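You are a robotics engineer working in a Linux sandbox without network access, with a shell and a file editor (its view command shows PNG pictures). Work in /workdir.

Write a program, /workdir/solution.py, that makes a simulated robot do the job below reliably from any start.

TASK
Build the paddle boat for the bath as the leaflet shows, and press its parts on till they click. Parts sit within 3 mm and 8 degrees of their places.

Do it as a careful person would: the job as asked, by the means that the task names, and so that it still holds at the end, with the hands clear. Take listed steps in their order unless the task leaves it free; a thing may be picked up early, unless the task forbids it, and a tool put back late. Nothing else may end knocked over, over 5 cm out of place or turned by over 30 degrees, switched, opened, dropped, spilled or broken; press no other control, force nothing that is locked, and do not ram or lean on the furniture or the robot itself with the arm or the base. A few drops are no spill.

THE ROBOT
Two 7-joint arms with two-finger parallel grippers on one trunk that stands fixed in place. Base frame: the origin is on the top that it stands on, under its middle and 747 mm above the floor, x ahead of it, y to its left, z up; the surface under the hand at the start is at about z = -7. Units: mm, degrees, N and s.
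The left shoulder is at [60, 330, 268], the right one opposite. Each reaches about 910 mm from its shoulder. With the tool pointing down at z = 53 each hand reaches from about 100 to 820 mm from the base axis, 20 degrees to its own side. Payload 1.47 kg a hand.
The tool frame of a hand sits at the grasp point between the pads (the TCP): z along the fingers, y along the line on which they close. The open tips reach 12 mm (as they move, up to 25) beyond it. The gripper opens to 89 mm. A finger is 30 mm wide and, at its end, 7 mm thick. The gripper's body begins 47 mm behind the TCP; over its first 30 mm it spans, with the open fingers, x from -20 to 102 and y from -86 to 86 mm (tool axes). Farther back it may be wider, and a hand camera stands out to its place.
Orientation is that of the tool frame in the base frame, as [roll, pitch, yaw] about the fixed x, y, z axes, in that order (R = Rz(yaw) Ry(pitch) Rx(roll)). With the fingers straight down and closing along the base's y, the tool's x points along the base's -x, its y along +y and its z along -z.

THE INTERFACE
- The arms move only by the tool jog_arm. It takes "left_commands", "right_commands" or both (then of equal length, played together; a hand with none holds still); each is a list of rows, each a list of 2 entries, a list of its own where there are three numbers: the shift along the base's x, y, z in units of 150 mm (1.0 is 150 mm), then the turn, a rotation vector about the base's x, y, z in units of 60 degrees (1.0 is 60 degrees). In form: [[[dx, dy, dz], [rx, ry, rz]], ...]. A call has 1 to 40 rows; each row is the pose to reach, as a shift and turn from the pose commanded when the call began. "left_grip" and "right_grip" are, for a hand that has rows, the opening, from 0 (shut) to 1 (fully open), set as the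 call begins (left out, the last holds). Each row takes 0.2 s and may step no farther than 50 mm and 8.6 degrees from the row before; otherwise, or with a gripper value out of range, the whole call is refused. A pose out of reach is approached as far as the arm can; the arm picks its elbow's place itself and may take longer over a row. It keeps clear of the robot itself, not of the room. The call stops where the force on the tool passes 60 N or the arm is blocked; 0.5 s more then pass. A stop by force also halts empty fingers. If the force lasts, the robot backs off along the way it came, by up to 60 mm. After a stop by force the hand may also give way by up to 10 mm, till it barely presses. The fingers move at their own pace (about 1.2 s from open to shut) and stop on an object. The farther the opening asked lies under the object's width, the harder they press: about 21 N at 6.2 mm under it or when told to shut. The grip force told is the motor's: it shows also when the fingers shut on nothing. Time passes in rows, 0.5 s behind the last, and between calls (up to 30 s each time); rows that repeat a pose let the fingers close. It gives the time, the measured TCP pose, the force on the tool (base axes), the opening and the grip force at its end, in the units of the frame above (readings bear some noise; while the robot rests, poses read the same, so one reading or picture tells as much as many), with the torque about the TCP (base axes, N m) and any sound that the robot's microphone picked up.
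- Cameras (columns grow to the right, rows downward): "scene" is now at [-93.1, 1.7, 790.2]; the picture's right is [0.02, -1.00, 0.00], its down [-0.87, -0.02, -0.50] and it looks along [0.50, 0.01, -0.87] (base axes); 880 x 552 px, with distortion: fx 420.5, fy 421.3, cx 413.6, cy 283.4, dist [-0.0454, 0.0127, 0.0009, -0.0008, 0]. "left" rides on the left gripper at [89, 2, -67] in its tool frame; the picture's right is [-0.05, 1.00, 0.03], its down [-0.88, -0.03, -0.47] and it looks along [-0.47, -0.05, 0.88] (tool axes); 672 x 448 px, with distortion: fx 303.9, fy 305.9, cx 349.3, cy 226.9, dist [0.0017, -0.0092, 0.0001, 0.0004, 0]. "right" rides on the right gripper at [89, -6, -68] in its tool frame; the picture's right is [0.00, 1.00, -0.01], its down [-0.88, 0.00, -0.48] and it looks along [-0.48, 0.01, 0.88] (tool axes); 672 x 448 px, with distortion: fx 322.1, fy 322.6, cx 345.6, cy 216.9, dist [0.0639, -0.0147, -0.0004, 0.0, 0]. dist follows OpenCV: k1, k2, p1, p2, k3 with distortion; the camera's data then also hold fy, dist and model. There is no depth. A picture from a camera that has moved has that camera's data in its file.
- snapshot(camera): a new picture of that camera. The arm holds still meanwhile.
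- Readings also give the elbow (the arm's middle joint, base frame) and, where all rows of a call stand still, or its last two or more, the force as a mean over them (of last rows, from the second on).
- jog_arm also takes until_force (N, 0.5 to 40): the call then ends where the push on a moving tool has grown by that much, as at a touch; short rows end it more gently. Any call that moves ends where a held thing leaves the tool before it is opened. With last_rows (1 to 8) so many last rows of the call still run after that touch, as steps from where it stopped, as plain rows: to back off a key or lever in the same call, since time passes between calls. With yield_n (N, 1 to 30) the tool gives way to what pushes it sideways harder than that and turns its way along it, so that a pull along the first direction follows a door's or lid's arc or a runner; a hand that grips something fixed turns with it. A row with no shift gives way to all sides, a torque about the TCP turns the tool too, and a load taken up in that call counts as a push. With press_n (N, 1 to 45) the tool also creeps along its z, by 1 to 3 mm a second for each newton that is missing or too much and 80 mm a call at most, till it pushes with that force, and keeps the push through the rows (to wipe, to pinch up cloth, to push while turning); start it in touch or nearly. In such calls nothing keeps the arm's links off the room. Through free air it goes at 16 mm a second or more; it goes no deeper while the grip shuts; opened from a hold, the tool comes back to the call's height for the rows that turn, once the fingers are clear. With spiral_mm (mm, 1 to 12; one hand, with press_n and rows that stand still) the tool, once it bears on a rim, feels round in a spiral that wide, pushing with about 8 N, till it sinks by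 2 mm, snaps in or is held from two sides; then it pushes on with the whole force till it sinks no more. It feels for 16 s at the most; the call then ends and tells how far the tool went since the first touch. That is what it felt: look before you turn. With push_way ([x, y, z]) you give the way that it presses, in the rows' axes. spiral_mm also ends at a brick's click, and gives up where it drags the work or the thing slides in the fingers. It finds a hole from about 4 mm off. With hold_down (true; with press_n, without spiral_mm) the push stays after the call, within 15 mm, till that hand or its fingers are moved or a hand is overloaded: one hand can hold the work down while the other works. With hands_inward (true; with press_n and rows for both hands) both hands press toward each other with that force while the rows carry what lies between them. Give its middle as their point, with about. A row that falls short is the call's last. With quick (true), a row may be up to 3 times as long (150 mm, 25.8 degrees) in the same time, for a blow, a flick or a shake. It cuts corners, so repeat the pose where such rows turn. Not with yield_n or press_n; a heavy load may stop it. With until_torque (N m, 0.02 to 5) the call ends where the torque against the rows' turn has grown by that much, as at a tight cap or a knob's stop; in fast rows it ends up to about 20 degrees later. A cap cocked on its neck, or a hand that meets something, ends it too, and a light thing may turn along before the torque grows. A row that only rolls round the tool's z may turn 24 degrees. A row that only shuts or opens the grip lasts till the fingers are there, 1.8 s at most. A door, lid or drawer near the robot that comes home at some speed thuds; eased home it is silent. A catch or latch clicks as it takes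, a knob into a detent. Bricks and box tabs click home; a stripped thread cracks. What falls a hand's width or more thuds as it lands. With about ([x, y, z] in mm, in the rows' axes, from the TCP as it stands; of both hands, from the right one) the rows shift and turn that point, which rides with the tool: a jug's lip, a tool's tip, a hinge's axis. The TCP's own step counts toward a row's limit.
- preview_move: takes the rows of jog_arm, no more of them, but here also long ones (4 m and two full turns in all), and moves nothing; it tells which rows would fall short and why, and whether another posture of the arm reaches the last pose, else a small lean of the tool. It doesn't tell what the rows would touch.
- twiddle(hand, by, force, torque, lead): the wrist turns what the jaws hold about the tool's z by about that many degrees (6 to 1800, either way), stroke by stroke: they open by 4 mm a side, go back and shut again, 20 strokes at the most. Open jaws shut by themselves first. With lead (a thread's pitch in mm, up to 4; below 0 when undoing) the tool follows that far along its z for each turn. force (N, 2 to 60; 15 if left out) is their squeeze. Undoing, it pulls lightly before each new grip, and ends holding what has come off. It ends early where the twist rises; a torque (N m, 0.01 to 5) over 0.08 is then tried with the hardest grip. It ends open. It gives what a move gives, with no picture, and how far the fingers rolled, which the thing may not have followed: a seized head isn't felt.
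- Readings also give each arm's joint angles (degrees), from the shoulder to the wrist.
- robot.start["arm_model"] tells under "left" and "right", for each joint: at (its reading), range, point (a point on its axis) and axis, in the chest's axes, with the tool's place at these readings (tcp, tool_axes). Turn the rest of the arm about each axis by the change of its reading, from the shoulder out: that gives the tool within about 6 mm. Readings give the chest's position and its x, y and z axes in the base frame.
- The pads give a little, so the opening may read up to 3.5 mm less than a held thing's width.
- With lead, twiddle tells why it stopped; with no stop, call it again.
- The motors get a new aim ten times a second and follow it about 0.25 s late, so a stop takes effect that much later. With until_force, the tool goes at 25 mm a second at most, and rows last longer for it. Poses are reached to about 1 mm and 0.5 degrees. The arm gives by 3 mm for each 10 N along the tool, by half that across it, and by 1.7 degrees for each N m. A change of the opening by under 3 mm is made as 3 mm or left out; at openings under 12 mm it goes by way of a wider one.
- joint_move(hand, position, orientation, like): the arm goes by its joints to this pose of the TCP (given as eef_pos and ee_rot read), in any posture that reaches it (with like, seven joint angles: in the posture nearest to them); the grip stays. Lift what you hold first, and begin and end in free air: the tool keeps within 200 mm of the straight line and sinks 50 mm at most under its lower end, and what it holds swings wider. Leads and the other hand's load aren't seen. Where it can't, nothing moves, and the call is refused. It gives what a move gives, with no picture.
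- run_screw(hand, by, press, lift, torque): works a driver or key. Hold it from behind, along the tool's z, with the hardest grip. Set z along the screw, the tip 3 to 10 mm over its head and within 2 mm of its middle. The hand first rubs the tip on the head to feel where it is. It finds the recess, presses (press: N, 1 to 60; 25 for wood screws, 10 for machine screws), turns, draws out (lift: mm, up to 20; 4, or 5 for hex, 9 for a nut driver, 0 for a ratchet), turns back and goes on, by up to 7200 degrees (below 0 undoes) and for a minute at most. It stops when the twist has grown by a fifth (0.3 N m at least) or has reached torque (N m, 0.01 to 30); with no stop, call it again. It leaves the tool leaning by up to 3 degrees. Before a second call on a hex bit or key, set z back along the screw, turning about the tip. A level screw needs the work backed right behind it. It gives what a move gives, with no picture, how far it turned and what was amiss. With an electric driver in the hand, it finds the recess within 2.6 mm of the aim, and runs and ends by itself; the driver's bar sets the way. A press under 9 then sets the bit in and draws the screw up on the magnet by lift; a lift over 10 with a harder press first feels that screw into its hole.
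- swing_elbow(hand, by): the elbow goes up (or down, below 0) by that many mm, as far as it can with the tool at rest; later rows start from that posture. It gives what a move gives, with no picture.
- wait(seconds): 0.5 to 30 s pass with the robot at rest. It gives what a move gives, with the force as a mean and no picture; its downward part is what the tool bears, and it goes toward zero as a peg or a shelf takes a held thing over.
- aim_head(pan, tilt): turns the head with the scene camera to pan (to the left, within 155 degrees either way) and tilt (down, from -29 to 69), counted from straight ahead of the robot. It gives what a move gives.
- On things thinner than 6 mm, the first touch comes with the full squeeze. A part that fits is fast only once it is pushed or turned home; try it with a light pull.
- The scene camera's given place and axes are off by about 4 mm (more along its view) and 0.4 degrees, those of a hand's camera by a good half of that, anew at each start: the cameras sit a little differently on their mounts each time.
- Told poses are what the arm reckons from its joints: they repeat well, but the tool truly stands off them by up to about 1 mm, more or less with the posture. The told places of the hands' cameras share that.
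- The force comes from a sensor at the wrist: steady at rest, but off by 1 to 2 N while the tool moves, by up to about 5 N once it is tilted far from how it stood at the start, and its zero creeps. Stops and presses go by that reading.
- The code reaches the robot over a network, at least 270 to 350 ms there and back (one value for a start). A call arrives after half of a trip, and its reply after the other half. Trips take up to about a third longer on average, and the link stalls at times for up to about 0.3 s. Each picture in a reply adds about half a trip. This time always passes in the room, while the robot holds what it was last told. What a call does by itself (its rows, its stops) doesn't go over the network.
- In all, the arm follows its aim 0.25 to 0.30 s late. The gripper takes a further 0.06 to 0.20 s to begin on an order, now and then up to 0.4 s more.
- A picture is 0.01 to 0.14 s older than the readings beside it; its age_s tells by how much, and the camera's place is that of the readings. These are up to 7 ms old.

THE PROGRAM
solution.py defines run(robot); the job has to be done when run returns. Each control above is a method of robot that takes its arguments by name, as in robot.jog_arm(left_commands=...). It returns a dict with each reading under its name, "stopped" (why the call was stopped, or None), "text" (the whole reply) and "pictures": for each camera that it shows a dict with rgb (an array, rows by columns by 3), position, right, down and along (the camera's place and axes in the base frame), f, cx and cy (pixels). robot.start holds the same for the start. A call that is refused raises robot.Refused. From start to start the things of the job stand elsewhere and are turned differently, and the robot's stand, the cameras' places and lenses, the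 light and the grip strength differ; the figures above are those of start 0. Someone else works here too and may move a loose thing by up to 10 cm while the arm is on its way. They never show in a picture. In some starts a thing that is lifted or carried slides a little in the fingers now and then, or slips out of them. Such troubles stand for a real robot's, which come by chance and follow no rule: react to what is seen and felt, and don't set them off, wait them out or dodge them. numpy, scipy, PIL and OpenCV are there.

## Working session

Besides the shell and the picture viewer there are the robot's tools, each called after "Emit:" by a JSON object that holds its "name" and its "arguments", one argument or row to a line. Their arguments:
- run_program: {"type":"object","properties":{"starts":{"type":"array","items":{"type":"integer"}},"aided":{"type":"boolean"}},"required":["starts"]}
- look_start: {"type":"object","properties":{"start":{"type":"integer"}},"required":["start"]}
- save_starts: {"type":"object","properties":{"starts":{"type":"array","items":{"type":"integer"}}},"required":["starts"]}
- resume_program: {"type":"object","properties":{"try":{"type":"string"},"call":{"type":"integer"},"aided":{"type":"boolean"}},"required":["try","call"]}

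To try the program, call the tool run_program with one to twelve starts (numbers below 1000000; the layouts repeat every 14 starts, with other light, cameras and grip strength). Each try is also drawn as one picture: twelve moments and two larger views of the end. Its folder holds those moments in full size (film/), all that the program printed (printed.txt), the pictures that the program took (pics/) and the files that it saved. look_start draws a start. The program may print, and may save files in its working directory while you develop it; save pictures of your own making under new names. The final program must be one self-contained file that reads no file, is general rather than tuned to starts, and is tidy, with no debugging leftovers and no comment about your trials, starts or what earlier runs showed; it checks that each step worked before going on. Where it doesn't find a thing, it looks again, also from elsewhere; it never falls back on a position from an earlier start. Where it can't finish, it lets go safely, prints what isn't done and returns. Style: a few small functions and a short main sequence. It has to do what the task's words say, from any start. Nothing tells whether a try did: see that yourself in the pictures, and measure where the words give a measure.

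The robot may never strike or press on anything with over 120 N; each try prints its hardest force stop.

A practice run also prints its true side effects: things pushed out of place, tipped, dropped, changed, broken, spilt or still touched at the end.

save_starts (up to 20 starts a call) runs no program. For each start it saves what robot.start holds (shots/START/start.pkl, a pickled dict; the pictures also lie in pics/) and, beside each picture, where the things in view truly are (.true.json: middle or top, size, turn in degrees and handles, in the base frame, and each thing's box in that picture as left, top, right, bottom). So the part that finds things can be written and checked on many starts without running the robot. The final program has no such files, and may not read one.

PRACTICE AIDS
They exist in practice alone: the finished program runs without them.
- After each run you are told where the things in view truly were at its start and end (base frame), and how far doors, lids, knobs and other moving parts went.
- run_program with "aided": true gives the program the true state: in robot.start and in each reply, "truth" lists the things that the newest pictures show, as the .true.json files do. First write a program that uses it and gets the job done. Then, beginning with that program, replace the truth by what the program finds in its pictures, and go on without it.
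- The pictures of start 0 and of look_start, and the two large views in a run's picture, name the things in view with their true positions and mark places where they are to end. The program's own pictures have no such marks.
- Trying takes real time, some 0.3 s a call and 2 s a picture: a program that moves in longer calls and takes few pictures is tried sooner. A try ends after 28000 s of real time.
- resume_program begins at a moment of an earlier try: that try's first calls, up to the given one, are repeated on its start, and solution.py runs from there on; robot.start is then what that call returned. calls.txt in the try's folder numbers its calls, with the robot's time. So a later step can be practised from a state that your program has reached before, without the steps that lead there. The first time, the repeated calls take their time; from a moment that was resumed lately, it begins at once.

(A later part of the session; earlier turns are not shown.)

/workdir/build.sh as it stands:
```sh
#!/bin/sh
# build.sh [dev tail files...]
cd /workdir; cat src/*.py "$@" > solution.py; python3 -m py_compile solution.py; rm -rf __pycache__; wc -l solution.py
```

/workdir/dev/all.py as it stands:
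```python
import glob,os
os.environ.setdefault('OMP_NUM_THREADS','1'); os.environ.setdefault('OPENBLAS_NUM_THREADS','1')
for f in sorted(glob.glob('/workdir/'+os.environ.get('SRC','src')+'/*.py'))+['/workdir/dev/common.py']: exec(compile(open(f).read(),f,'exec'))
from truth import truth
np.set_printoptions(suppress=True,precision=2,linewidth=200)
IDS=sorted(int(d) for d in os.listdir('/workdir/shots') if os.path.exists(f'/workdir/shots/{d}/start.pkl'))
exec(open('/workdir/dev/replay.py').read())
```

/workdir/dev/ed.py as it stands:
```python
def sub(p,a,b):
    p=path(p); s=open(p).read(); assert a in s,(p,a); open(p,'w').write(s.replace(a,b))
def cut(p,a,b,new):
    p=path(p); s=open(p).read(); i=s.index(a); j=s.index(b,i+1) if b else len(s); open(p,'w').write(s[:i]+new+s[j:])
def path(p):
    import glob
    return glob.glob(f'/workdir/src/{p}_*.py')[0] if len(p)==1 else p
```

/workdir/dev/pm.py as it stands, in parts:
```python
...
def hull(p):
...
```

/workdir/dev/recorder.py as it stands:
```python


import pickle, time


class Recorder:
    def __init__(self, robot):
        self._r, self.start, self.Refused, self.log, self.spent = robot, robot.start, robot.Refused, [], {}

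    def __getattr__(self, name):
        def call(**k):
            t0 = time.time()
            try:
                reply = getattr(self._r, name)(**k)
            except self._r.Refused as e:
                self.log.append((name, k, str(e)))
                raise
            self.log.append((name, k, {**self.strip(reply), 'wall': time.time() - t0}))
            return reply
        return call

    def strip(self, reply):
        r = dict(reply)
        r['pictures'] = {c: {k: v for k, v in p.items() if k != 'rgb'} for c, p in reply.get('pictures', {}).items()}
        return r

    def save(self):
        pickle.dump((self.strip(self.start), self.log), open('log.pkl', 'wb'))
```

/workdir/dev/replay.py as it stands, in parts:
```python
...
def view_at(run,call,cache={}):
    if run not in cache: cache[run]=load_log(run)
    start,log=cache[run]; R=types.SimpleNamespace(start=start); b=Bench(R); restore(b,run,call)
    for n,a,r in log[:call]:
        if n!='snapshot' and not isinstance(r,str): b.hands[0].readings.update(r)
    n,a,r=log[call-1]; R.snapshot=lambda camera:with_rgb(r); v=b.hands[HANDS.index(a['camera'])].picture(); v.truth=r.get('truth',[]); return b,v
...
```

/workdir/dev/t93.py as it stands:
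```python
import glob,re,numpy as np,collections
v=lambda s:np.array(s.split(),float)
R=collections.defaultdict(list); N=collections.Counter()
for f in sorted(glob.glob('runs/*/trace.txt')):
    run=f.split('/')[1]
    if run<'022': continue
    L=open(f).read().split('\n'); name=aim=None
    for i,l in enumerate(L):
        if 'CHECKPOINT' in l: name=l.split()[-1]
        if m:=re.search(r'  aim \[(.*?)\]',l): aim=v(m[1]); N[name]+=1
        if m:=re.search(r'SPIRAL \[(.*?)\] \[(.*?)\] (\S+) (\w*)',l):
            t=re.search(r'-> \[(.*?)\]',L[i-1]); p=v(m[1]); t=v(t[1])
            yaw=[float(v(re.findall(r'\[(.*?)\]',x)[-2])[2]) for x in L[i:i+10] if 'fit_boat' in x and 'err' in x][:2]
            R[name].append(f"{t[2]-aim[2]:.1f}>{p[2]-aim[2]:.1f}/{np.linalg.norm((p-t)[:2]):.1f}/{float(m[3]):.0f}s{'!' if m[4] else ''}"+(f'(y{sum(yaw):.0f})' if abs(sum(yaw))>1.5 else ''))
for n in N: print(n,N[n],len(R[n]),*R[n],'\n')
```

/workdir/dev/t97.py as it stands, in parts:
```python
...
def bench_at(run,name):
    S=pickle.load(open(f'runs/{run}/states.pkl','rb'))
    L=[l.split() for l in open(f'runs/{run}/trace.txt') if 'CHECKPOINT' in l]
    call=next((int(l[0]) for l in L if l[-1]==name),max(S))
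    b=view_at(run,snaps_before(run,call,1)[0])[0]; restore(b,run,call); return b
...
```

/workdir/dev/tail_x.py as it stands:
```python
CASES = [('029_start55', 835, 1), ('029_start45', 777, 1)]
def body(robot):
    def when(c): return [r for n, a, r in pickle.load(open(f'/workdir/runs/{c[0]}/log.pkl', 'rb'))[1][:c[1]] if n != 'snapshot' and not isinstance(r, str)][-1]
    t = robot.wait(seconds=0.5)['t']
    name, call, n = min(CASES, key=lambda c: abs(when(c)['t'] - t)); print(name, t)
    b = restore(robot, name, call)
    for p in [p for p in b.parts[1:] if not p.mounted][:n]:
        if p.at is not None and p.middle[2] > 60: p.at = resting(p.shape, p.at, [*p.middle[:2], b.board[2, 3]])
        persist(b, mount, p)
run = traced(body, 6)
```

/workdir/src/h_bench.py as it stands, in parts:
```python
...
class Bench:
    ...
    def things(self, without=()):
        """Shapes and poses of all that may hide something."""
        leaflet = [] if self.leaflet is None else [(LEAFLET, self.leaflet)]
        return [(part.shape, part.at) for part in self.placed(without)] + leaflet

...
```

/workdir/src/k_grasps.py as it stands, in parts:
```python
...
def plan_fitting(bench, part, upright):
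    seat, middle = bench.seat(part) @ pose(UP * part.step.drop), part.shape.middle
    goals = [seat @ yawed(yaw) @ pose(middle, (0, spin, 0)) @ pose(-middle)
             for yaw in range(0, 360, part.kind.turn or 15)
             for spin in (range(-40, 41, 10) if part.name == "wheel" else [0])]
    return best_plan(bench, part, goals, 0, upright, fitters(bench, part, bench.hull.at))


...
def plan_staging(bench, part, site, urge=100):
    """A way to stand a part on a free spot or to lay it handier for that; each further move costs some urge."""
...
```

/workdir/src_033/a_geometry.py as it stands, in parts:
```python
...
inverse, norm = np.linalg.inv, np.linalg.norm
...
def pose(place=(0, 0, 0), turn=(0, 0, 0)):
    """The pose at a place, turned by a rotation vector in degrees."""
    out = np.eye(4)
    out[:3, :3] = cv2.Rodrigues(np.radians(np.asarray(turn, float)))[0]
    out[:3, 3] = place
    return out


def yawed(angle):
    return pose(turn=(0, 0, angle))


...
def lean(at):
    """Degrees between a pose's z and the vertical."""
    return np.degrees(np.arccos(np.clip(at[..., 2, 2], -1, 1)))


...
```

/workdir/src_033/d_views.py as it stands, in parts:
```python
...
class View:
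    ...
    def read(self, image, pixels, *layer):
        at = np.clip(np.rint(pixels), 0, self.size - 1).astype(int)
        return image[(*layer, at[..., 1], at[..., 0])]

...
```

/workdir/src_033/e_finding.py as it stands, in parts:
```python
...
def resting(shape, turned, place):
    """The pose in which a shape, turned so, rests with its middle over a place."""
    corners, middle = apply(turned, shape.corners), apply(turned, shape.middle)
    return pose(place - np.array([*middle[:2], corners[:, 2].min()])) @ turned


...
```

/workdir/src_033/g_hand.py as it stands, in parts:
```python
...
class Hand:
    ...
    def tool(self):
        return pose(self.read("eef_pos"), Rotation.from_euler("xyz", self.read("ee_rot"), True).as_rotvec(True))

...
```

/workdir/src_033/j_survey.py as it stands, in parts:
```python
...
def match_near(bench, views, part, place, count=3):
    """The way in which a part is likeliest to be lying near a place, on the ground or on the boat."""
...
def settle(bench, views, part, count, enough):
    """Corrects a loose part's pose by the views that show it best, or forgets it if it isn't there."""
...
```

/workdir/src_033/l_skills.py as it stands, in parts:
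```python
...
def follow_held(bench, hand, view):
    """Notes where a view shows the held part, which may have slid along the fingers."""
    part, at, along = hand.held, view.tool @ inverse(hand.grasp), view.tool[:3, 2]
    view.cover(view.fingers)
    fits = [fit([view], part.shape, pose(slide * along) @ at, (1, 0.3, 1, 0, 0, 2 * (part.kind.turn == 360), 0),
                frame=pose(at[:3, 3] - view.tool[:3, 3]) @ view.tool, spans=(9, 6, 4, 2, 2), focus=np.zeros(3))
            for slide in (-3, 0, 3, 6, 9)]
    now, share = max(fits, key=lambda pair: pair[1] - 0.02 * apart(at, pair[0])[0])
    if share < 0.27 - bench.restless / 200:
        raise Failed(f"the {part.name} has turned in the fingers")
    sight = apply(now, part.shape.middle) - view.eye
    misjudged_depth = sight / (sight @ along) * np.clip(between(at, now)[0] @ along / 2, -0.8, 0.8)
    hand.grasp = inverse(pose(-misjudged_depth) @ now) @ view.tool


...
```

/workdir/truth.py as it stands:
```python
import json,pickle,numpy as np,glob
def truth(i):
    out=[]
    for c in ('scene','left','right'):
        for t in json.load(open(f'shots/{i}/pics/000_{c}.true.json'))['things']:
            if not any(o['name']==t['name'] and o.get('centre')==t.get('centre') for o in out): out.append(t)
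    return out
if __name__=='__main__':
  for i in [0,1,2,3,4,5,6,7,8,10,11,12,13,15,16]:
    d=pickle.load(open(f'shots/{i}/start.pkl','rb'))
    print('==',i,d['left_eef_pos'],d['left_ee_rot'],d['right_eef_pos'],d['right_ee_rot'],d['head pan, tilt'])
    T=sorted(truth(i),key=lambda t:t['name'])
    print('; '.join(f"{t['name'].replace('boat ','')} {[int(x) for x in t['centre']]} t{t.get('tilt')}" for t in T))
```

```bash
cd /workdir; diff -r src_033 src; ls runs/*/states.pkl | cut -d/ -f2 | tr '\n' ' '; sed -i "s#glob.glob('/workdir/src/\*.py')#glob.glob('/workdir/'+os.environ.get('SRC','src')+'/*.py')#" dev/all.py
A="032_start98:wheelhouse 032_start54:stack 027_start40:stack 029_start60:wheelhouse 033_start68:stack 033_start68:stack:-8,3,0 033_start68:stack:8,-3,0"
echo; (SRC=src_033 python3 dev/t97.py $A > /tmp/a.txt 2>&1 &); python3 dev/t97.py $A; sleep 10; echo OLD; cat /tmp/a.txt
```

```text
diff -r src_033/b_shapes.py src/b_shapes.py
62c62,63
<         self.corners = np.unique(corners.round(2), axis=0)
---
>         firm = np.concatenate([solid[0].reshape(-1, 3) for solid in solids if solid is not BEAK])
>         self.corners = np.unique((firm * scale).round(2), axis=0)
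diff -r src_033/c_parts.py src/c_parts.py
97c97
<     "vent": Kind(0, [(83.5, 0)] + UPRIGHT, [], [faces(None, 22.8, 0, 23.6, 28.2), ends(34, 4)]),
---
>     "vent": Kind(0, [(83.5, 0)] + UPRIGHT, [(158, 0), (180, 0)], [faces(None, 22.8, 0, 23.6, 28.2), ends(34, 4)]),
diff -r src_033/f_arm.py src/f_arm.py
79,80c79,81
<         """Tool poses drawn back so that fingers which are under a part or at an arm's foot can go straight up."""
<         at_foot = norm(np.abs(tools[..., :2, 3]) - np.abs(self.shoulder[:2]), axis=-1) < 145
---
>         """Tool poses drawn back so that fingers which are under a part or at the robot's feet can go straight up."""
>         place = np.abs(tools[..., :2, 3])
>         at_foot = (norm(place - np.abs(self.shoulder[:2]), axis=-1) < 145) | (norm(place, axis=-1) < 105)
diff -r src_033/h_bench.py src/h_bench.py
6c6,7
< POST = [(0, 0, z, 58 if z < 60 else 46) for z in range(0, 850, 20)] + [(45, 0, 85, 40), (45, 0, 110, 40)]
---
> POST = [(0, 0, z, 58 if z < 60 else 46) for z in range(0, 850, 20)]
> BRACKET = grid([35, 60], [-11, 11], [108], [22])
139,141c140,142
<         self.column = self.arm.balls(hand.posture, 0)[0, :4]
<         self.feet = np.array([(*(each.arm.shoulder - 200 * UP), 81) for each in bench.hands])
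<         heights = self.height_map(bench, np.r_[self.balls, self.column, self.other_arm[:4]], without)
---
>         self.column = np.r_[self.arm.balls(hand.posture, 0)[0, :4], BRACKET]
>         self.feet = np.r_[[(*(each.arm.shoulder - 200 * UP), 81) for each in bench.hands], BRACKET]
>         heights = self.height_map(bench, np.r_[self.balls, self.column[:4], self.other_arm[:4]], without)
diff -r src_033/k_grasps.py src/k_grasps.py
5a6
> LINE_OF_SIGHT = np.linspace((89, 0, -67), (15, 0, -5), 15)
56a58
>     costs[free] += 40 * (space.hand_gaps(tools[free], LINE_OF_SIGHT, slice(1)) < 0)
011_start1 011_start2 014_start1 014_start4 015_start16 015_start27 016_start34 017_start0 017_start19 017_start25 017_start27 021_start0 021_start19 021_start25 021_start27 022_start21 022_start22 022_start25 022_start27 022_start29 022_start31 022_start32 022_start34 024_start25 025_start29 026_start21 027_start30 027_start33 027_start38 027_start39 027_start40 027_start43 027_start46 027_start48 028_start0 028_start1 028_start21 028_start32 029_start44 029_start45 029_start49 029_start50 029_start52 029_start55 029_start60 030_start55 031_start45 032_start47 032_start53 032_start54 032_start57 032_start59 032_start62 032_start69 032_start98 033_start58 033_start61 033_start63 033_start64 033_start67 033_start68 033_start83 
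032_start98:wheelhouse [86.78 63.29 10.35] right 29 (10) lean 30 w40 tcp [114.34  65.44  27.79] z [-0.5  -0.04 -0.87] goal L0 gap 16 2s
032_start54:stack [ 88.64 -38.98   9.97] left 186 (55) lean 29 w48 tcp [109.04 -46.55  26.53] z [-0.45  0.18 -0.87] goal L91 gap 18 14s
027_start40:stack [100.32 -55.03   8.33] left 114 (80) lean 25 w25 tcp [104.25 -64.73  31.43] z [-0.15  0.4  -0.9 ] goal L0 gap 14 16s
029_start60:wheelhouse [  69.79 -130.49    9.37] left 14 (4) lean 30 w39 tcp [  81.52 -126.29   28.46] z [-0.47 -0.17 -0.87] goal L0 gap 27 3s
033_start68:stack [ 69.98 -35.17  10.02] left 158 (16) lean 67 w48 tcp [ 88.95 -41.35  27.14] z [-0.88  0.28 -0.39] goal L91 gap 30 14s
033_start68:stack:-8,3,0 [ 61.98 -32.17  10.02] left 182 (41) lean 67 w48 tcp [ 79.82 -38.06  29.9 ] z [-0.88  0.28 -0.39] goal L91 gap 23 14s
033_start68:stack:8,-3,0 [ 77.98 -38.17  10.02] left 146 (12) lean 67 w48 tcp [ 92.31 -42.94  28.34] z [-0.88  0.28 -0.39] goal L91 gap 34 14s
OLD
032_start98:wheelhouse [86.78 63.29 10.35] right 17 (4) lean 30 w40 tcp [104.85  64.7   33.29] z [-0.5  -0.04 -0.87] goal L0 gap 6 2s
032_start54:stack [ 88.64 -38.98   9.97] right 105 (8) lean 19 w48 tcp [103.01 -44.48  30.09] z [-0.3   0.13 -0.95] goal L91 gap 15 13s
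027_start40:stack [100.32 -55.03   8.33] right 97 (9) lean 17 w48 tcp [106.55 -56.88  29.91] z [-0.28  0.08 -0.96] goal L91 gap 17 14s
029_start60:wheelhouse [  69.79 -130.49    9.37] right 13 (4) lean 30 w39 tcp [  81.52 -126.29   28.46] z [-0.47 -0.17 -0.87] goal L0 gap 27 3s
033_start68:stack [ 69.98 -35.17  10.02] NONE 12s
033_start68:stack:-8,3,0 [ 61.98 -32.17  10.02] NONE 12s
033_start68:stack:8,-3,0 [ 77.98 -38.17  10.02] NONE 12s
```

```bash
cd /workdir && sed -i 's/^BRACKET = .*/BRACKET = grid([35, 60], [-11, 11], [108], [5])/' src/h_bench.py
(python3 dev/t97.py 033_start68:stack:-4,25,0 033_start68:stack:10,35,0 033_start68:stack:-20,-25,0 033_start68:stack:20,10,0 032_start98:wheelhouse:0,-40,0 032_start98:wheelhouse:10,-63,0 033_start63:vent  > /tmp/a.txt 2>&1 &); python3 dev/t97.py 032_start98:wheelhouse 032_start54:stack 027_start40:stack 029_start60:wheelhouse 033_start68:stack 033_start68:stack:-8,3,0 033_start68:stack:8,-3,0; sleep 5; cat /tmp/a.txt
```

```text
032_start98:wheelhouse [86.78 63.29 10.35] right 16 (5) lean 30 w40 tcp [102.6   64.53  31.7 ] z [-0.5  -0.04 -0.87] goal L0 gap 4 2s
032_start54:stack [ 88.64 -38.98   9.97] left 111 (14) lean 29 w48 tcp [ 99.49 -43.25  30.99] z [-0.45  0.18 -0.87] goal L91 gap 9 14s
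027_start40:stack [100.32 -55.03   8.33] right 99 (8) lean 27 w48 tcp [106.63 -56.91  30.25] z [-0.43  0.12 -0.89] goal L91 gap 13 15s
029_start60:wheelhouse [  69.79 -130.49    9.37] right 13 (4) lean 30 w39 tcp [  81.52 -126.29   28.46] z [-0.47 -0.17 -0.87] goal L0 gap 27 3s
033_start68:stack [ 69.98 -35.17  10.02] left 132 (18) lean 57 w48 tcp [ 85.   -40.19  29.8 ] z [-0.8   0.26 -0.54] goal L91 gap 13 14s
033_start68:stack:-8,3,0 [ 61.98 -32.17  10.02] left 154 (15) lean 67 w48 tcp [ 80.07 -38.08  26.75] z [-0.88  0.28 -0.39] goal L91 gap 22 14s
033_start68:stack:8,-3,0 [ 77.98 -38.17  10.02] right 118 (22) lean 37 w48 tcp [ 88.67 -41.88  31.61] z [-0.57  0.19 -0.8 ] goal L91 gap 21 14s
033_start68:stack:-4,25,0 [ 65.98 -10.17  10.02] left 161 (20) lean 67 w48 tcp [ 84.95 -16.35  27.14] z [-0.88  0.28 -0.39] goal L91 gap 21 14s
033_start68:stack:10,35,0 [79.98 -0.17 10.02] left 138 (24) lean 57 w48 tcp [95.   -5.19 29.8 ] z [-0.8   0.26 -0.54] goal L91 gap 12 15s
033_start68:stack:-20,-25,0 [ 49.98 -60.17  10.02] left 153 (46) lean 27 w48 tcp [ 67.58 -65.96  28.67] z [-0.43  0.15 -0.89] goal L91 gap 1 14s
033_start68:stack:20,10,0 [ 89.98 -25.17  10.02] right 112 (16) lean 37 w48 tcp [100.67 -28.88  31.61] z [-0.57  0.19 -0.8 ] goal L91 gap 32 15s
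032_start98:wheelhouse:0,-40,0 [86.78 23.29 10.35] right 24 (8) lean 30 w40 tcp [111.75  25.24  29.29] z [-0.5  -0.04 -0.87] goal L0 gap 12 2s
032_start98:wheelhouse:10,-63,0 [96.78  0.29 10.35] right 19 (5) lean 30 w40 tcp [118.3    1.97  31.29] z [-0.5  -0.04 -0.87] goal L0 gap 15 2s
033_start63:vent [335.22 624.82  19.43] left 9 (0) lean 0 w22 tcp [335.27 624.75  39.2 ] z [-0.  0. -1.] goal L0 gap 584 4s
```

```bash
cd /workdir && sed -i 's/^BRACKET = .*/BRACKET = grid([35, 60], [-14, 14], [108], [8])/' src/h_bench.py
cat > dev/t98.py <<'E'
exec(open('dev/t97.py').read().split("if __name__")[0])
b=bench_at('033_start63','x'); V=[view_at('033_start63',c)[1] for c in (808,810)]
p=[p for p in b.parts if p.name=='vent' and not p.mounted][0]; p.at=None
p.at=match_near(b,V,p,np.array([162,49,13.]),2).at; settle(b,V,p,2,0.4); print(p.middle,lean(p.at))
for k in range(4):
    t0=time.time(); plan=plan_staging(b,p,b.hull.at,85+150*k)
    print('NONE' if plan.cost==np.inf else f'{plan.hand.name} {plan.cost:.0f} ({plan.pick.cost:.0f}) lean {lean(-plan.pick.tool):.0f}/{lean(-plan.place.tool):.0f} w{plan.width:.0f} tcp {plan.pick.tool[:3,3]} goal L{lean(plan.goal):.0f}',f'{time.time()-t0:.0f}s',flush=True)
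    p.at=plan.goal
    if lean(p.at)<5: break
b=bench_at('033_start58','x'); p=[p for p in b.parts if p.name=='duck'][0]; p.at=resting(p.shape,yawed(108),[231,-84,b.board[2,3]])
for b.restless in (0,5,10,25,25,25):
    plan=plan_fitting(b,p,6); print(plan.cost,(inverse(b.hull.at)@plan.place.tool)[:3,0])
E
(python3 dev/t98.py  > /tmp/a.txt 2>&1 &); python3 dev/t97.py 032_start98:wheelhouse 032_start54:stack 027_start40:stack 033_start68:stack 033_start68:stack:-8,3,0 033_start68:stack:-20,-25,0; sleep 25; cat /tmp/a.txt; ls v/bench_*
```

```text
032_start98:wheelhouse [86.78 63.29 10.35] right 19 (6) lean 30 w40 tcp [106.05  64.79  29.7 ] z [-0.5  -0.04 -0.87] goal L0 gap 8 2s
032_start54:stack [ 88.64 -38.98   9.97] left 118 (16) lean 29 w48 tcp [103.25 -44.56  29.92] z [-0.45  0.18 -0.87] goal L91 gap 12 14s
027_start40:stack [100.32 -55.03   8.33] right 101 (9) lean 27 w48 tcp [110.74 -57.96  29.79] z [-0.43  0.12 -0.89] goal L91 gap 18 15s
033_start68:stack [ 69.98 -35.17  10.02] left 141 (26) lean 57 w48 tcp [ 85.   -40.19  29.8 ] z [-0.8   0.26 -0.54] goal L91 gap 13 14s
033_start68:stack:-8,3,0 [ 61.98 -32.17  10.02] left 158 (19) lean 67 w48 tcp [ 80.07 -38.08  26.75] z [-0.88  0.28 -0.39] goal L91 gap 22 14s
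033_start68:stack:-20,-25,0 [ 49.98 -60.17  10.02] left 180 (28) lean 67 w48 tcp [ 70.46 -66.75  23.46] z [-0.88  0.28 -0.39] goal L91 gap 22 14s
[162.11  48.73  13.28] 154.53349528357873
left 207 (18) lean 9/70 w22 tcp [153.58  57.96  29.1 ] goal L90 29s
left 35 (7) lean 50/40 w22 tcp [196.   622.24  36.33] goal L0 1s
15.7322277988133 [1. 0. 0.]
16.10598883745696 [1. 0. 0.]
17.142114936301077 [1. 0. 0.]
27.415349484248196 [-0.95 -0.25  0.17]
26.604033882163645 [-0.95  0.25  0.17]
19.750201033350166 [ 0.97 -0.26  0.  ]
v/bench_0.pkl
v/bench_1.pkl
v/bench_10.pkl
v/bench_11.pkl
v/bench_12.pkl
v/bench_13.pkl
v/bench_3.pkl
v/bench_4.pkl
v/bench_5.pkl
v/bench_6.pkl
v/bench_7.pkl
```

```bash
cd /workdir && sed -i 's/^LINE_OF_SIGHT = .*/LINE_OF_SIGHT = np.linspace((89, 0, -67), (28, 0, -6), 12)/' src/k_grasps.py
(python3 dev/t98.py  > /tmp/a.txt 2>&1; SRC=src_033 python3 dev/t24.py 4 >> /tmp/a.txt 2>&1 ) & python3 dev/t24.py 4 3; wait; cat /tmp/a.txt
```

```text
== 4 site [456.  61.] 90 5s; vent~ r36(5,2) 43/40; hull r5(0,0) 0/0; ballas r11(0,2) 1/0; cabin r5(0,0) 0/0; wheel r8(0,1) 10/0; clip~ l43(19,1) 11/10; clip r20(0,4) 0/0; clip~ r15(1,1) 10/10; clip r20(0,4) 0/0; vent l13(0,3) 0/0 10s; vent~ r32(3,2) 43/40; vent r14(0,3) 0/0 9s; stack~ r26(3,2) 40/50; stack r6(0,0) 0/0 10s; wheelh l28(9,1) 20/20; ring r56(18,4) 19/20; crown r14(2,3) 0/0; roof r13(0,1) 1/0; duck~ l96(5,3) 2/2 21s; duck~ l52(12,13) 38/60; duck l11(1,4) 0/0; mast~ l43(13,6) 35/60; mast l9(3,0) 0/0 18s; flag~ r154(5,1) 9/9 11s; flag~ r294(0,0) 1/1 11s; flag l111(6,49) 15/76 13s 169
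== 3 site [371. 206.] -90 12s; wheel~ l12(0,0) 10/10; vent~ r101(20,19) 23/60 12s; duck~ l182(13,4) 11/11 14s; flag~ l180(1,3) 2/2 11s; hull l15(5,2) 20/20; ballas l44(14,3) 20/20; cabin l5(0,1) 0/0; wheel l9(0,3) 10/0; clip l31(5,6) 11/10; clip l28(5,11) 2/0; vent l14(1,4) 0/0; vent~ r46(5,5) 15/70; vent r15(0,4) 0/0 11s; stack~ l28(6,0) 50/40; stack l6(0,1) 0/0; wheelh l6(0,1) 2/0; ring l28(5,4) 1/0; crown l15(2,4) 0/0; roof l15(2,2) 2/0; duck~ l60(9,7) 69/30; duck l13(1,4) 0/0; mast~ r94(2,3) 3/3 32s; mast~ l39(9,2) 43/60; mast l6(0,0) 0/0 13s; flag~ l148(3,1) 2/2 9s; flag~ l295(1,1) 2/2; flag~ l445(1,1) 2/2; flag~ l595(1,1) 2/2 190
[162.11  48.73  13.28] 154.53349528357873
left 207 (18) lean 9/70 w22 tcp [153.58  57.96  29.1 ] goal L90 27s
left 35 (7) lean 50/40 w22 tcp [196.   622.24  36.33] goal L0 1s
15.7322277988133 [1. 0. 0.]
16.10598883745696 [1. 0. 0.]
17.142114936301077 [1. 0. 0.]
30.86365498484766 [ 0.95  0.25 -0.17]
32.02371744780983 [-0.98  0.    0.17]
19.750201033350166 [ 0.97 -0.26  0.  ]
== 4 site [456.  61.] 90 5s; vent~ r36(5,2) 43/40; hull r5(0,0) 0/0; ballas r11(0,2) 1/0; cabin r5(0,0) 0/0; wheel r8(0,1) 10/0; clip~ l43(19,1) 11/10; clip r20(0,4) 0/0; clip~ r15(1,1) 10/10; clip r20(0,4) 0/0; vent l13(0,3) 0/0 10s; vent~ r32(3,2) 43/40; vent r14(0,3) 0/0 10s; stack~ r26(3,3) 40/50; stack r6(1,0) 0/0; wheelh l27(9,1) 20/20; ring r56(18,4) 19/20; crown r14(2,3) 0/0; roof r13(0,1) 1/0; duck~ l96(5,3) 2/2 19s; duck~ l49(9,13) 38/60; duck l11(1,4) 0/0; mast~ l43(13,6) 35/60; mast l9(3,0) 0/0 19s; flag~ r154(5,1) 9/9 11s; flag~ r294(0,0) 1/1 11s; flag l110(5,49) 15/76 14s 167
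```

```bash
cd /workdir && python3 - <<'E'
exec(open('dev/ed.py').read())
sub('l','''                frame=pose(at[:3, 3] - view.tool[:3, 3]) @ view.tool, spans=(9, 6, 4, 2, 2), focus=np.zeros(3))
''','''                bench.things(), (9, 6, 4, 2, 2), pose(at[:3, 3] - view.tool[:3, 3]) @ view.tool, focus=np.zeros(3))
''')
cut('dev/tail_x.py','CASES','def body',"CASES = [('033_start68', 594, 1), ('033_start63', 598, 1), ('033_start58', 712, 1)]\n")
E
./build.sh dev/recorder.py dev/trace.py dev/tail_x.py; python3 dev/t93.py | cut -c1-10 | head -0; for r in 83 61 64 67 58 68 63; do echo == $r; grep -c PUSH runs/033_start$r/trace.txt; grep "SPIRAL\|FAILED" runs/033_start$r/trace.txt | cut -c1-150 | head -8; done
```

```text
2137 solution.py
== 83
8
499 SPIRAL [306.3  57.4  81.7] [-0.5 -0.3  0.8] 3.1000000000000227  ''
564 SPIRAL [281.2 106.2 125.8] [ 0.2 -0.3  1.2] 3.6000000000001364  ''
689 SPIRAL [287.5 100.2 150.2] [ 2.5 -3.9  7.3] 17.09999999999991  ''
980 SPIRAL [282.5 243.8 153.7] [1.5 0.7 0.3] 3.900000000000091 snap ''
== 61
3
659 FAILED the fingers don't hold the part ['grip_part', 'check_grip']
710 SPIRAL [372.2  83.4 146.4] [1.1 0.  7.4] 17.09999999999991  ''
== 64
5
340 FAILED it found no way there; nothing moved ['holding', 'travel', 'swing', 'call']
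588 SPIRAL [ 400.9 -135.3  125.5] [0.3 0.3 0.7] 2.900000000000091  ''
701 SPIRAL [ 399.9 -136.7  146.3] [-0.4  1.1  0.8] 3.2000000000000455 snap ''
728 SPIRAL [410.6 -97.  130.3] [ 0.7 -0.7  7. ] 17.200000000000045  ''
== 67
7
126 FAILED the fingers don't hold the part ['grip_part', 'check_grip']
656 SPIRAL [320.3 173.4 110.5] [-0.1  0.3  1.3] 2.8999999999998636 snap ''
784 FAILED it found no way there; nothing moved ['holding', 'travel', 'swing', 'call']
== 58
1
124 FAILED the fingers don't hold the part ['grip_part', 'check_grip']
741 FAILED the duck has moved ['__enter__', 'holding', 'grip_part']
761 FAILED the duck has moved ['__enter__', 'holding', 'grip_part']
783 FAILED the duck has moved ['__enter__', 'holding', 'grip_part']
803 FAILED the duck has moved ['__enter__', 'holding', 'grip_part']
826 FAILED the duck has moved ['__enter__', 'holding', 'grip_part']
890 FAILED the duck has turned in the fingers ['take_aim', 'follow_held', 'follow_held']
899 FAILED the duck has turned in the fingers ['<module>', 'go', 'run', 'persist']
== 68
8
108 FAILED the fingers don't hold the part ['grip_part', 'check_grip']
291 SPIRAL [514.8 -67.3  77.7] [ 0.  -0.2  2. ] 3.5 snap ''
363 SPIRAL [603.9 -68.6  78.3] [-0.6 -0.7  2.2] 2.3999999999999773 snap ''
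421 SPIRAL [536.1 -19.4  87.1] [ 1.2 -0.3  8.1] 17.100000000000023  ''
428 SPIRAL [532.7 -14.3  87. ] [-2.4 -2.   9.8] 17.0  ''
435 SPIRAL [531.1 -16.7  86.7] [2.2 1.9 7.4] 17.0  ''
442 SPIRAL [530.9 -12.   87. ] [-1.7 -2.3  9.5] 17.0  ''
449 SPIRAL [528.7 -11.2  79.1] [-0.6 -0.1  2.1] 3.0  ''
== 63
1
227 FAILED the vent is not to be found ['persist', 'place_hull', 'locate']
768 FAILED the vent is not to be found ['persist', 'mount', 'locate']
885 FAILED the vent is not to be found ['persist', 'mount', 'locate']
1012 FAILED the vent is not to be found ['persist', 'mount', 'locate']
1143 FAILED the vent is not to be found ['persist', 'mount', 'locate']
1258 FAILED the vent has moved ['__enter__', 'holding', 'grip_part']
1424 FAILED the vent is not to be found ['persist', 'mount', 'locate']
1424 FAILED the vent is not to be found ['<module>', 'go', 'run', 'persist']Traceback (most recent call last):
  File "/workdir/dev/t93.py", line 12, in <module>
    t=re.search(r'-> \[(.*?)\]',L[i-1]); p=v(m[1]); t=v(t[1])
                                                        ~^^^
TypeError: 'NoneType' object is not subscriptable
```

```bash
cd /workdir && for a in "68 100 112" "68 440 452" "68 530 545" "61 650 662" "58 115 126" "67 116 128"; do set -- $a; echo == $1; awk -v a=$2 -v b=$3 '$1>=a && $1<=b' runs/033_start$1/trace.txt | grep -v "settle" | cut -c1-190; done
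```

```text
== 68
104    grip_part ballast 0.69 [1.2 1.2 0. ] [0. 0. 0.] err [ 0.8  1.  -0. ] lean 0/0
108    width 0.0
108 FAILED the fingers don't hold the part ['grip_part', 'check_grip']
== 68
440      jog r [  0.4  -0.  -10.8] [-0.  -0.1 -0. ] -> [532.5 -15.   87.3] F [0.  0.3 0.6] 22.8  stopped in row 5 (right hand): the force
441      PUSH [532.7 -14.9  87.2] [-1.9 -0.9  5.6] 1.1000000000000227  ''
442 SPIRAL [530.9 -12.   87. ] [-1.7 -2.3  9.5] 17.0  ''
444      jog r [ 2.1 -3.7  4.4] [ 0.1 -0.  -0. ] -> [531.4 -16.1  97.9] F [-0.1 -0.1  0.4] 22.8  
445    follow_held vent 0.34 [-0.  0.  0.] [-0. -0.  0.] err [-1.7 -0.4 -1.3] lean 0/7
445    fit_boat 0.69 [69, 69, 40] [-1.7  3.5  0. ] [0.  0.  0.7] err [-1.1  0.  -0.3] lean 0/0
445    aim [529.8 -12.1  79.2] True
447      jog r [  0.2  -0.5 -10.8] [ 0.1  0.1 -0.2] -> [528.2 -11.6  86.2] F [-0.2  0.   0.2] 22.8  stopped in row 5 (right hand): the force
448      PUSH [528.9 -11.4  86.6] [-1.9 -1.   5.1] 1.1000000000000227  ''
449 SPIRAL [528.7 -11.2  79.1] [-0.6 -0.1  2.1] 3.0  ''
450 FAILED the vent has turned in the fingers ['take_aim', 'follow_held', 'follow_held']
450    follow_held vent 0.24 [0. 0. 0.] [0. 0. 0.] err [-1.9 -1.2 -1.6] lean 1/8
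== 68
530    grip_part vent 0.80 [-1.2 -0.8  0. ] [0. 0. 0.] err [-1.2 -0.3  0.5] lean 0/0
538    follow_held vent 0.86 [-0.1 -0.   0. ] [-0. -0.  0.] err [-0.2 -0.3 -1. ] lean 0/0
538    fit_boat 0.73 [73, 73, 73] [0.4 0.5 0. ] [0. 0. 0.] err [-0.9  0.4 -0.3] lean 0/0
539      jog r [  0.1   2.1 -55.9] [ 0.1  0.1 -0.2] -> [578.2  -8.  101.9] F [0.4 0.4 0.9] 22.4  
540    follow_held vent 0.35 [-0.5  0.  -0.1] [-0. -0.  0.] err [ 0.4 -0.7 -0.9] lean 0/4
540    fit_boat 0.69 [69, 69, 69] [ 0.1 -0.5  0. ] [ 0.   0.  -0.1] err [-0.8 -0.1 -0.3] lean 0/0
540    aim [578.3  -8.4  82.9] True
542      jog r [  0.2  -0.2 -11. ] [ 0.1  0.  -0.3] -> [578.3  -8.5  83.6] F [-0.9 -0.3  2.5] 22.8  
543 FAILED the vent has turned in the fingers ['take_aim', 'follow_held', 'follow_held']
543    follow_held vent 0.29 [0. 0. 0.] [0. 0. 0.] err [ 0.5 -0.8 -0.6] lean 0/4
== 61
653 TAKE crown left cost 15 (4,3) lean 0/0 w 29.5 [268.2 571.4  12.8] L0 -> [371.6  87.3 115.6] L0 t 1314.7
655    grip_part crown 0.70 [-0.3  0.1  0. ] [0. 0. 0.] err [-0.1 -0.5  0.8] lean 0/0
659    width 0.0
659 FAILED the fingers don't hold the part ['grip_part', 'check_grip']
== 58
118 TAKE ballast right cost 13 (0,3) lean 0/0 w 23.0 [315.5 146.2  20.7] L0 -> [491.  -37.8  27. ] L0 t 245.6
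120    grip_part ballast 0.67 [0.6 0.5 0. ] [0. 0. 0.] err [0.  0.7 0.7] lean 0/0
124    width 0.0
124 FAILED the fingers don't hold the part ['grip_part', 'check_grip']
== 67
120 TAKE ballast left cost 15 (2,4) lean 0/0 w 25.2 [182.5 616.2  22.8] L0 -> [306.  156.2  29.3] L0 t 267.5
122    grip_part ballast 0.72 [-0.4 -0.   0. ] [ 0.  0. -0.] err [0.1 0.1 0.8] lean 0/0
126    width 0.0
126 FAILED the fingers don't hold the part ['grip_part', 'check_grip']
```

```bash
cd /workdir && tail -12 solution.py | head -4
```

```text
            robot.save(); print('wall', round(time.time() - t0), 'cpu', round(time.process_time()), 'MB', __import__('resource').getrusage(0).ru_maxrss // 1024)
    return go
CASES = [('033_start68', 594, 1), ('033_start63', 598, 1), ('033_start58', 712, 1)]
def body(robot):
```

Emit:
{"name": "resume_program", "arguments": {
  "try": "033_start68",
  "call": 594,
  "aided": true
}}

```text
start 68: the program ran to its end; ended at 1453 s after 77 calls; force stops 0; side effects: none; picture: runs/035_start68/film.png
truly, at the start (base frame, mm): boat hull middle [509.0, 50.0, 28.0], turned 25.0 degrees; ballast block middle [342.0, -157.0, 13.0], turned -35.0 degrees; paddle wheel middle [716.0, 36.0, 32.0], turned 131.0 degrees; life ring middle [434.0, -72.0, 10.0], turned 40.0 degrees; boat cabin middle [406.0, 158.0, 25.0], turned -14.0 degrees; axle clip middle [699.0, 182.0, 12.0], turned -116.0 degrees; axle clip middle [798.0, 254.0, 12.0], turned 153.0 degrees; deck vent middle [854.0, 146.0, 12.0], turned -15.0 degrees; deck vent middle [658.0, 254.0, 15.0], turned -177.0 degrees; wheelhouse middle [313.0, -231.0, 14.0], turned -175.0 degrees; smokestack middle [69.0, -35.0, 10.0], turned 162.0 degrees; wheelhouse roof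 middle [168.0, 94.0, 11.0], turned 46.0 degrees; smokestack crown middle [271.0, 139.0, 12.0], turned 89.0 degrees; duck captain middle [744.0, 288.0, 16.0], turned 120.0 degrees; boat mast middle [784.0, 83.0, 12.0], turned 109.0 degrees; boat flag middle [460.0, 208.0, 12.0], turned 124.0 degrees
truly, at the end (base frame, mm): boat hull middle [553.0, 57.0, 28.0], turned 90.0 degrees; paddle wheel middle [556.0, -58.0, 39.0], turned 90.0 degrees; life ring middle [434.0, -72.0, 10.0], turned 40.0 degrees; boat cabin middle [553.0, 57.0, 62.0], turned 90.0 degrees; axle clip middle [518.0, -59.0, 53.0], turned 90.0 degrees; axle clip middle [588.0, -59.0, 53.0], turned -89.0 degrees; deck vent middle [530.0, -6.0, 59.0], turned 87.0 degrees; deck vent middle [576.0, -6.0, 59.0], turned -38.0 degrees; wheelhouse middle [313.0, -231.0, 14.0], turned -175.0 degrees; smokestack middle [553.0, 35.0, 99.0], turned 81.0 degrees; wheelhouse roof middle [168.0, 94.0, 11.0], turned 46.0 degrees; smokestack crown middle [271.0, 139.0, 12.0], turned 89.0 degrees; duck captain middle [744.0, 288.0, 16.0], turned 120.0 degrees; boat mast middle [784.0, 83.0, 12.0], turned 109.0 degrees; boat flag middle [460.0, 208.0, 12.0], turned 124.0 degrees; bath boat board middle [500.0, 107.0, 1.0], turned 14.0 degrees
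033_start68 1278.3
wall 172 cpu 42 MB 321
```

Emit:
{"name": "resume_program", "arguments": {
  "try": "033_start63",
  "call": 598,
  "aided": true
}}

```text
start 63: the program ran to its end; ended at 1764 s after 191 calls; force stops 1, the hardest at 93 N; side effects: none; picture: runs/036_start63/film.png
truly, at the start (base frame, mm): boat hull middle [251.0, 374.0, 25.0], turned -92.0 degrees; ballast block middle [391.0, 516.0, 18.0], turned 41.0 degrees; paddle wheel middle [328.0, 183.0, 29.0], turned 16.0 degrees; life ring middle [351.0, 450.0, 9.0], turned -46.0 degrees; boat cabin middle [196.0, 612.0, 22.0], turned -85.0 degrees; axle clip middle [177.0, 124.0, 9.0], turned 149.0 degrees; axle clip middle [190.0, 281.0, 10.0], turned 69.0 degrees; deck vent middle [162.0, 49.0, 13.0], turned -171.0 degrees; deck vent middle [374.0, 237.0, 13.0], turned 170.0 degrees; wheelhouse middle [474.0, 682.0, 18.0], turned 57.0 degrees; smokestack middle [301.0, 747.0, 8.0], turned 152.0 degrees; wheelhouse roof middle [195.0, 791.0, 3.0], turned -54.0 degrees; smokestack crown middle [125.0, 478.0, 3.0], turned 106.0 degrees; duck captain middle [391.0, 377.0, 14.0], turned 151.0 degrees; boat mast middle [186.0, 213.0, 11.0], turned 99.0 degrees; boat flag middle [428.0, 257.0, 10.0], turned 105.0 degrees
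truly, at the end (base frame, mm): boat hull middle [316.0, 155.0, 25.0], turned 87.0 degrees; paddle wheel middle [311.0, 47.0, 36.0], turned 87.0 degrees; life ring middle [351.0, 450.0, 9.0], turned -46.0 degrees; boat cabin middle [316.0, 155.0, 57.0], turned 87.0 degrees; axle clip middle [343.0, 45.0, 49.0], turned -92.0 degrees; axle clip middle [278.0, 48.0, 49.0], turned -93.0 degrees; deck vent middle [334.0, 95.0, 54.0], turned -176.0 degrees; deck vent middle [291.0, 97.0, 54.0], turned 0.0 degrees; wheelhouse middle [475.0, 682.0, 18.0], turned 57.0 degrees; wheelhouse roof middle [195.0, 791.0, 3.0], turned -54.0 degrees; duck captain middle [391.0, 377.0, 14.0], turned 151.0 degrees; boat mast middle [186.0, 213.0, 11.0], turned 99.0 degrees; boat flag middle [428.0, 257.0, 10.0], turned 105.0 degrees; bath boat board middle [341.0, 378.0, -1.0], turned -89.0 degrees; teal pajama top middle [338.0, -201.0, 18.0], its own corners (two of the hem, then the upper outer ends) [[362.0, -250.0, -1.0], [332.0, -197.0, -2.0], [399.0, -167.0, -3.0], [224.0, -248.0, -2.0]], the middle of its top edge [302.0, -156.0, -2.0], 22% lying open; boat leaflet middle [612.0, 385.0, 125.0], turned -89.0 degrees
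033_start63 1287.1
643 the fingers don't hold the part
wall 581 cpu 114 MB 473
```

```bash
cd /workdir && cut -c1-200 runs/036_start63/trace.txt | grep -v "settle vent 0.[0-3]" | head -70; cat dev/show.py
```

```text
598 CHECKPOINT vent
626    search vent 13 0.69 err [1.3 0.  5.6] lean 159/155
632    settle vent 0.50 [-1.5 -1.6 -2. ] [ 1.8 -1.1  0.5] err [ 0.1 -1.1  3.7] lean 157/155
632 TAKE vent left cost 266 (22,4) lean 7/7 w 22.0 [162.1  48.1  13.2] L156 -> [355.4 591.4  35.2] L156 t 1353.0
637    grip_part vent 0.75 [-0.1  0.3  0. ] [0. 0. 0.] err [ 0.  -0.7  0.2] lean 156/155
641    width 20.1
642      jog l [-0.1 -0.2  1.7] [0. 0. 0.] -> [153.9  58.   32. ] F [-1.4 -0.5  2.6] 16.3  stopped in row 1 (left hand): the force 
643    width 16.3
643 FAILED the fingers don't hold the part ['__enter__', 'holding', 'check_grip']
647      jog l [ 0.   0.9 -3.1] [-0.3 -0.2  0.3] -> [154.   57.8  32. ] F [-0.9 -1.8 -1.5] 16.3  stopped in row 1 (left hand): the force 
648      jog l [-0.  -0.  -3.1] [0 0 0] -> [154.   57.5  32. ] F [-0.9 -1.7 -1.4] 16.3  stopped in row 1 (left hand): the force 
656    fit_boat 0.74 [74, 74, 74] [-0.4 -0.6  0. ] [ 0.  0. -0.] err [0.  0.1 0.4] lean 0/0
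656 CHECKPOINT vent
667    settle vent 0.70 [ 2.5  0.9 -0.2] [-0.6  3.5  2.6] err [ 0.3 -0.1  0.1] lean 155/155
667 TAKE vent right cost 260 (19,3) lean 9/9 w 22.0 [163.3  47.9  13.3] L155 -> [476.3  93.   35.1] L155 t 1457.1
672    grip_part vent 0.74 [ 0.1 -0.3  0. ] [ 0. -0.  0.] err [ 0.4 -0.4  0.3] lean 155/155
681    follow_held vent 0.76 [ 0.5 -0.1  0.2] [ 0. -0.  0.] err [ 0.  -0.1  0. ] lean 155/155
701    settle vent 0.49 [ 4.1  1.9 -0.1] [-1.4  4.4 -3.4] err [ 0.1 -1.5  0.7] lean 157/155
701 TAKE vent right cost 333 (6,7) lean 8/60 w 22.0 [485.5  91.   20.3] L155 -> [473.8 103.4  14. ] L90 t 1556.8
703    grip_part vent 0.73 [ 0.7 -0.5  0. ] [0. 0. 0.] err [ 1.2 -1.5  1.3] lean 155/155
712    follow_held vent 0.54 [-0.3  0.5 -0. ] [ 0.  0. -0.] err [-0.2  0.3  1.8] lean 90/88
732    settle vent 0.75 [-1.3 -0.6 -3.6] [-4.9 -2.5  4.2] err [ 0.3 -0.6  0.1] lean 84/84
732 TAKE vent right cost 37 (4,7) lean 54/30 w 22.0 [481.3  90.4  13.1] L84 -> [337.1  84.8  37.9] L0 t 1633.1
735    grip_part vent 0.82 [0.  0.1 0. ] [-0. -0. -0.] err [ 0.3 -0.5  0.1] lean 84/84
744    follow_held vent 0.31 [-0.9  0.1 -0.4] [ 0. -0. -0.] err [ 1.1  0.2 -0.4] lean 0/8
744    fit_boat 0.70 [70, 70, 70] [ 0.1 -0.4  0. ] [ 0.   0.  -0.1] err [ 0.1 -0.4  0.4] lean 0/0
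745      jog r [  0.8  -0.9 -57.7] [-0.   0.1 -0.2] -> [337.7  64.1  91.7] F [-0.7  1.7  1.1] 21.8  
746    follow_held vent 0.30 [ 0.2  0.1 -0. ] [-0.  0. -0.] err [ 1.4 -0.1 -0.2] lean 0/8
746    fit_boat 0.61 [61, 61, 61] [0.1 0.  0. ] [ 0.   0.  -0.1] err [ 0.2 -0.4  0.4] lean 0/0
746    aim [337.4  64.5  74. ] True
748      jog r [ -0.6   0.2 -10.7] [-0.   0.1 -0.4] -> [337.7  65.1  82.2] F [-0.6  2.   1.8] 21.8  stopped in row 5 (right hand): the force
749      PUSH [337.8  65.3  82.1] [-0.2  2.4  4. ] 1.0  ''
750 SPIRAL [336.2  68.5  82.1] [-2.7  1.5  8. ] 17.299999999999955  ''
752      jog r [ 0.5 -3.4  1.5] [ 0.3 -0.2 -0. ] -> [337.9  63.9  91.4] F [-0.8  1.7  1. ] 21.8  
753    follow_held vent 0.32 [-0.   0.1 -0.2] [ 0. -0. -0.] err [ 1.3 -0.1 -0.3] lean 0/8
753    fit_boat 0.59 [59, 59, 52] [-0.3  3.5  0. ] [ 0.  0. -1.] err [ 0.9 -0.8  0.4] lean 0/0
753    aim [335.8  67.7  73.8] True
755      jog r [  0.5  -0.4 -11.5] [ 0.4 -0.  -0.2] -> [334.2  67.3  82.3] F [-0.9  1.4  1.9] 21.8  stopped in row 5 (right hand): the force
756      PUSH [334.9  67.1  82.3] [-1.   1.   4.3] 1.099999999999909  ''
757 SPIRAL [333.5  70.1  82.4] [-2.3  0.   8.6] 17.299999999999955  ''
759      jog r [ 2.7 -1.2  3.2] [ 0.1 -0.2  0.2] -> [335.1  67.8  91.9] F [-0.6  1.7  1.3] 21.8  
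760    follow_held vent 0.32 [ 0.   0.1 -0.2] [ 0. -0. -0.] err [ 0.8 -0.2 -0.8] lean 0/8
760    fit_boat 0.58 [58, 58, 29] [-0.   4.5  0. ] [ 0.   0.  -1.5] err [-0.1 -0.3  0.4] lean 0/0
760    aim [333.8  71.8  73.7] True
762      jog r [ -0.4  -0.4 -11.6] [0.4 0.1 0.1] -> [336.1  72.7  80.8] F [-0.2  1.3  1.4] 21.8  stopped in row 6 (right hand): the force
763      PUSH [335.4  73.1  80.8] [-0.6 -0.1  5.3] 1.0  ''
764 SPIRAL [335.5  74.   75.8] [-0.9  1.1  2.6] 2.400000000000091  ''
765    follow_held vent 0.35 [0.3 0.1 0.1] [ 0. -0.  0.] err [ 0.6 -0.7  0.1] lean 0/8
765    fit_boat 0.60 [60, 60, 57] [-0.5  2.4  0. ] [ 0.   0.  -0.2] err [ 0.4 -1.   0.4] lean 0/0
765    astray [-2.3  0.3 -1.9] True
766      jog r [ 0.  0. -2.] [0. 0. 0.] -> [335.6  73.9  75.7] F [-1.6  0.2  5.7] 21.8  
767      jog r [-0.5 -0.1 -3.2] [-0.3  0.2 -0.1] -> [336.2  74.4  75.4] F [-1.3  0.   9.6] 21.8  
768      jog r [-1.9 -1.1 -4.4] [-0.8  0.4 -0.4] -> [336.1  74.7  74.9] F [-0.2  1.1 14.2] 21.8  
775    fit_boat 0.69 [69, 69, 69] [0.4 0.6 0. ] [0.  0.  0.4] err [-0.2 -0.3  0.4] lean 0/0
775    HOME
779      jog r [-0. -0. -8.] [0 0 0] -> [334.6  95.6  96.1] F [-0.1  1.4  1.6] 0.0  stopped in row 5 (right hand): the force
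780      jog r [ 0.  0. -2.] [0. 0. 0.] -> [334.8  95.8  96. ] F [-0.8  0.5  4.7] 0.0  
781      jog r [-0.8 -0.9 -3.2] [0. 0. 0.] -> [335.   95.6  95.9] F [-0.4  1.3  8.6] 0.0  
782      jog r [-1.7 -0.9 -5.1] [-0.1 -0.2  0. ] -> [334.8  95.9  95.7] F [ 0.1 -1.1 16.4] 0.0  
783      jog r [-2.  -2.3 -7. ] [-0.5  0.2  0.2] -> [334.6  95.9  95.4] F [ 0.3 -1.5 26.6] 0.0  
784      jog r [-1.7 -2.7 -7. ] [-0.7  0.6  0.3] -> [334.7  95.9  95.2] F [ 0.2 -0.4 34.5] 0.0  
785      jog r [-1.8 -2.7 -7. ] [-0.6  0.3 -0.2] -> [334.8  96.2  94.1] F [ 0.1 -0.3 43.2] 0.0 snap 
import sys,pickle,numpy as np
np.set_printoptions(suppress=True,precision=1,linewidth=200)
run,a,b=sys.argv[1],int(sys.argv[2]),int(sys.argv[3]); keys=sys.argv[4:]
start,log=pickle.load(open(f'/workdir/runs/{run}/log.pkl','rb'))
for k in range(a,b+1):
    n,arg,r=log[k-1]
    if isinstance(r,str): print(k,n,'REFUSED',r); continue
    if n=='snapshot':
        print(k,'snap',arg['camera'],[(t['name'][-9:],t.get('centre'),t.get('turn',t.get('yaw')),t.get('tilt')) for t in r.get('truth',[]) if any(x in t['name'] for x in keys)]); continue
    h=arg.get('hand') or ('left' if 'left_commands' in arg else 'right'); c=arg.get(h+'_commands')
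    print(k,n[:3],h[0],f"t{r['t']:.0f}",np.array(c[-1][0])*150 if c else np.array(arg.get('position',0)),'->',np.array(r[h+'_eef_pos']),'w',r[h+'_gripper_width'],'F',np.array(r[h+'_wrist_force']),np.round(r[h+'_joint angles']).astype(int) if 'q' in keys else '',r.get('heard') or '',(r['stopped'] or '')[:90], r['text'].split('t: ')[0][:200].strip() if 'text' in keys else '')
```

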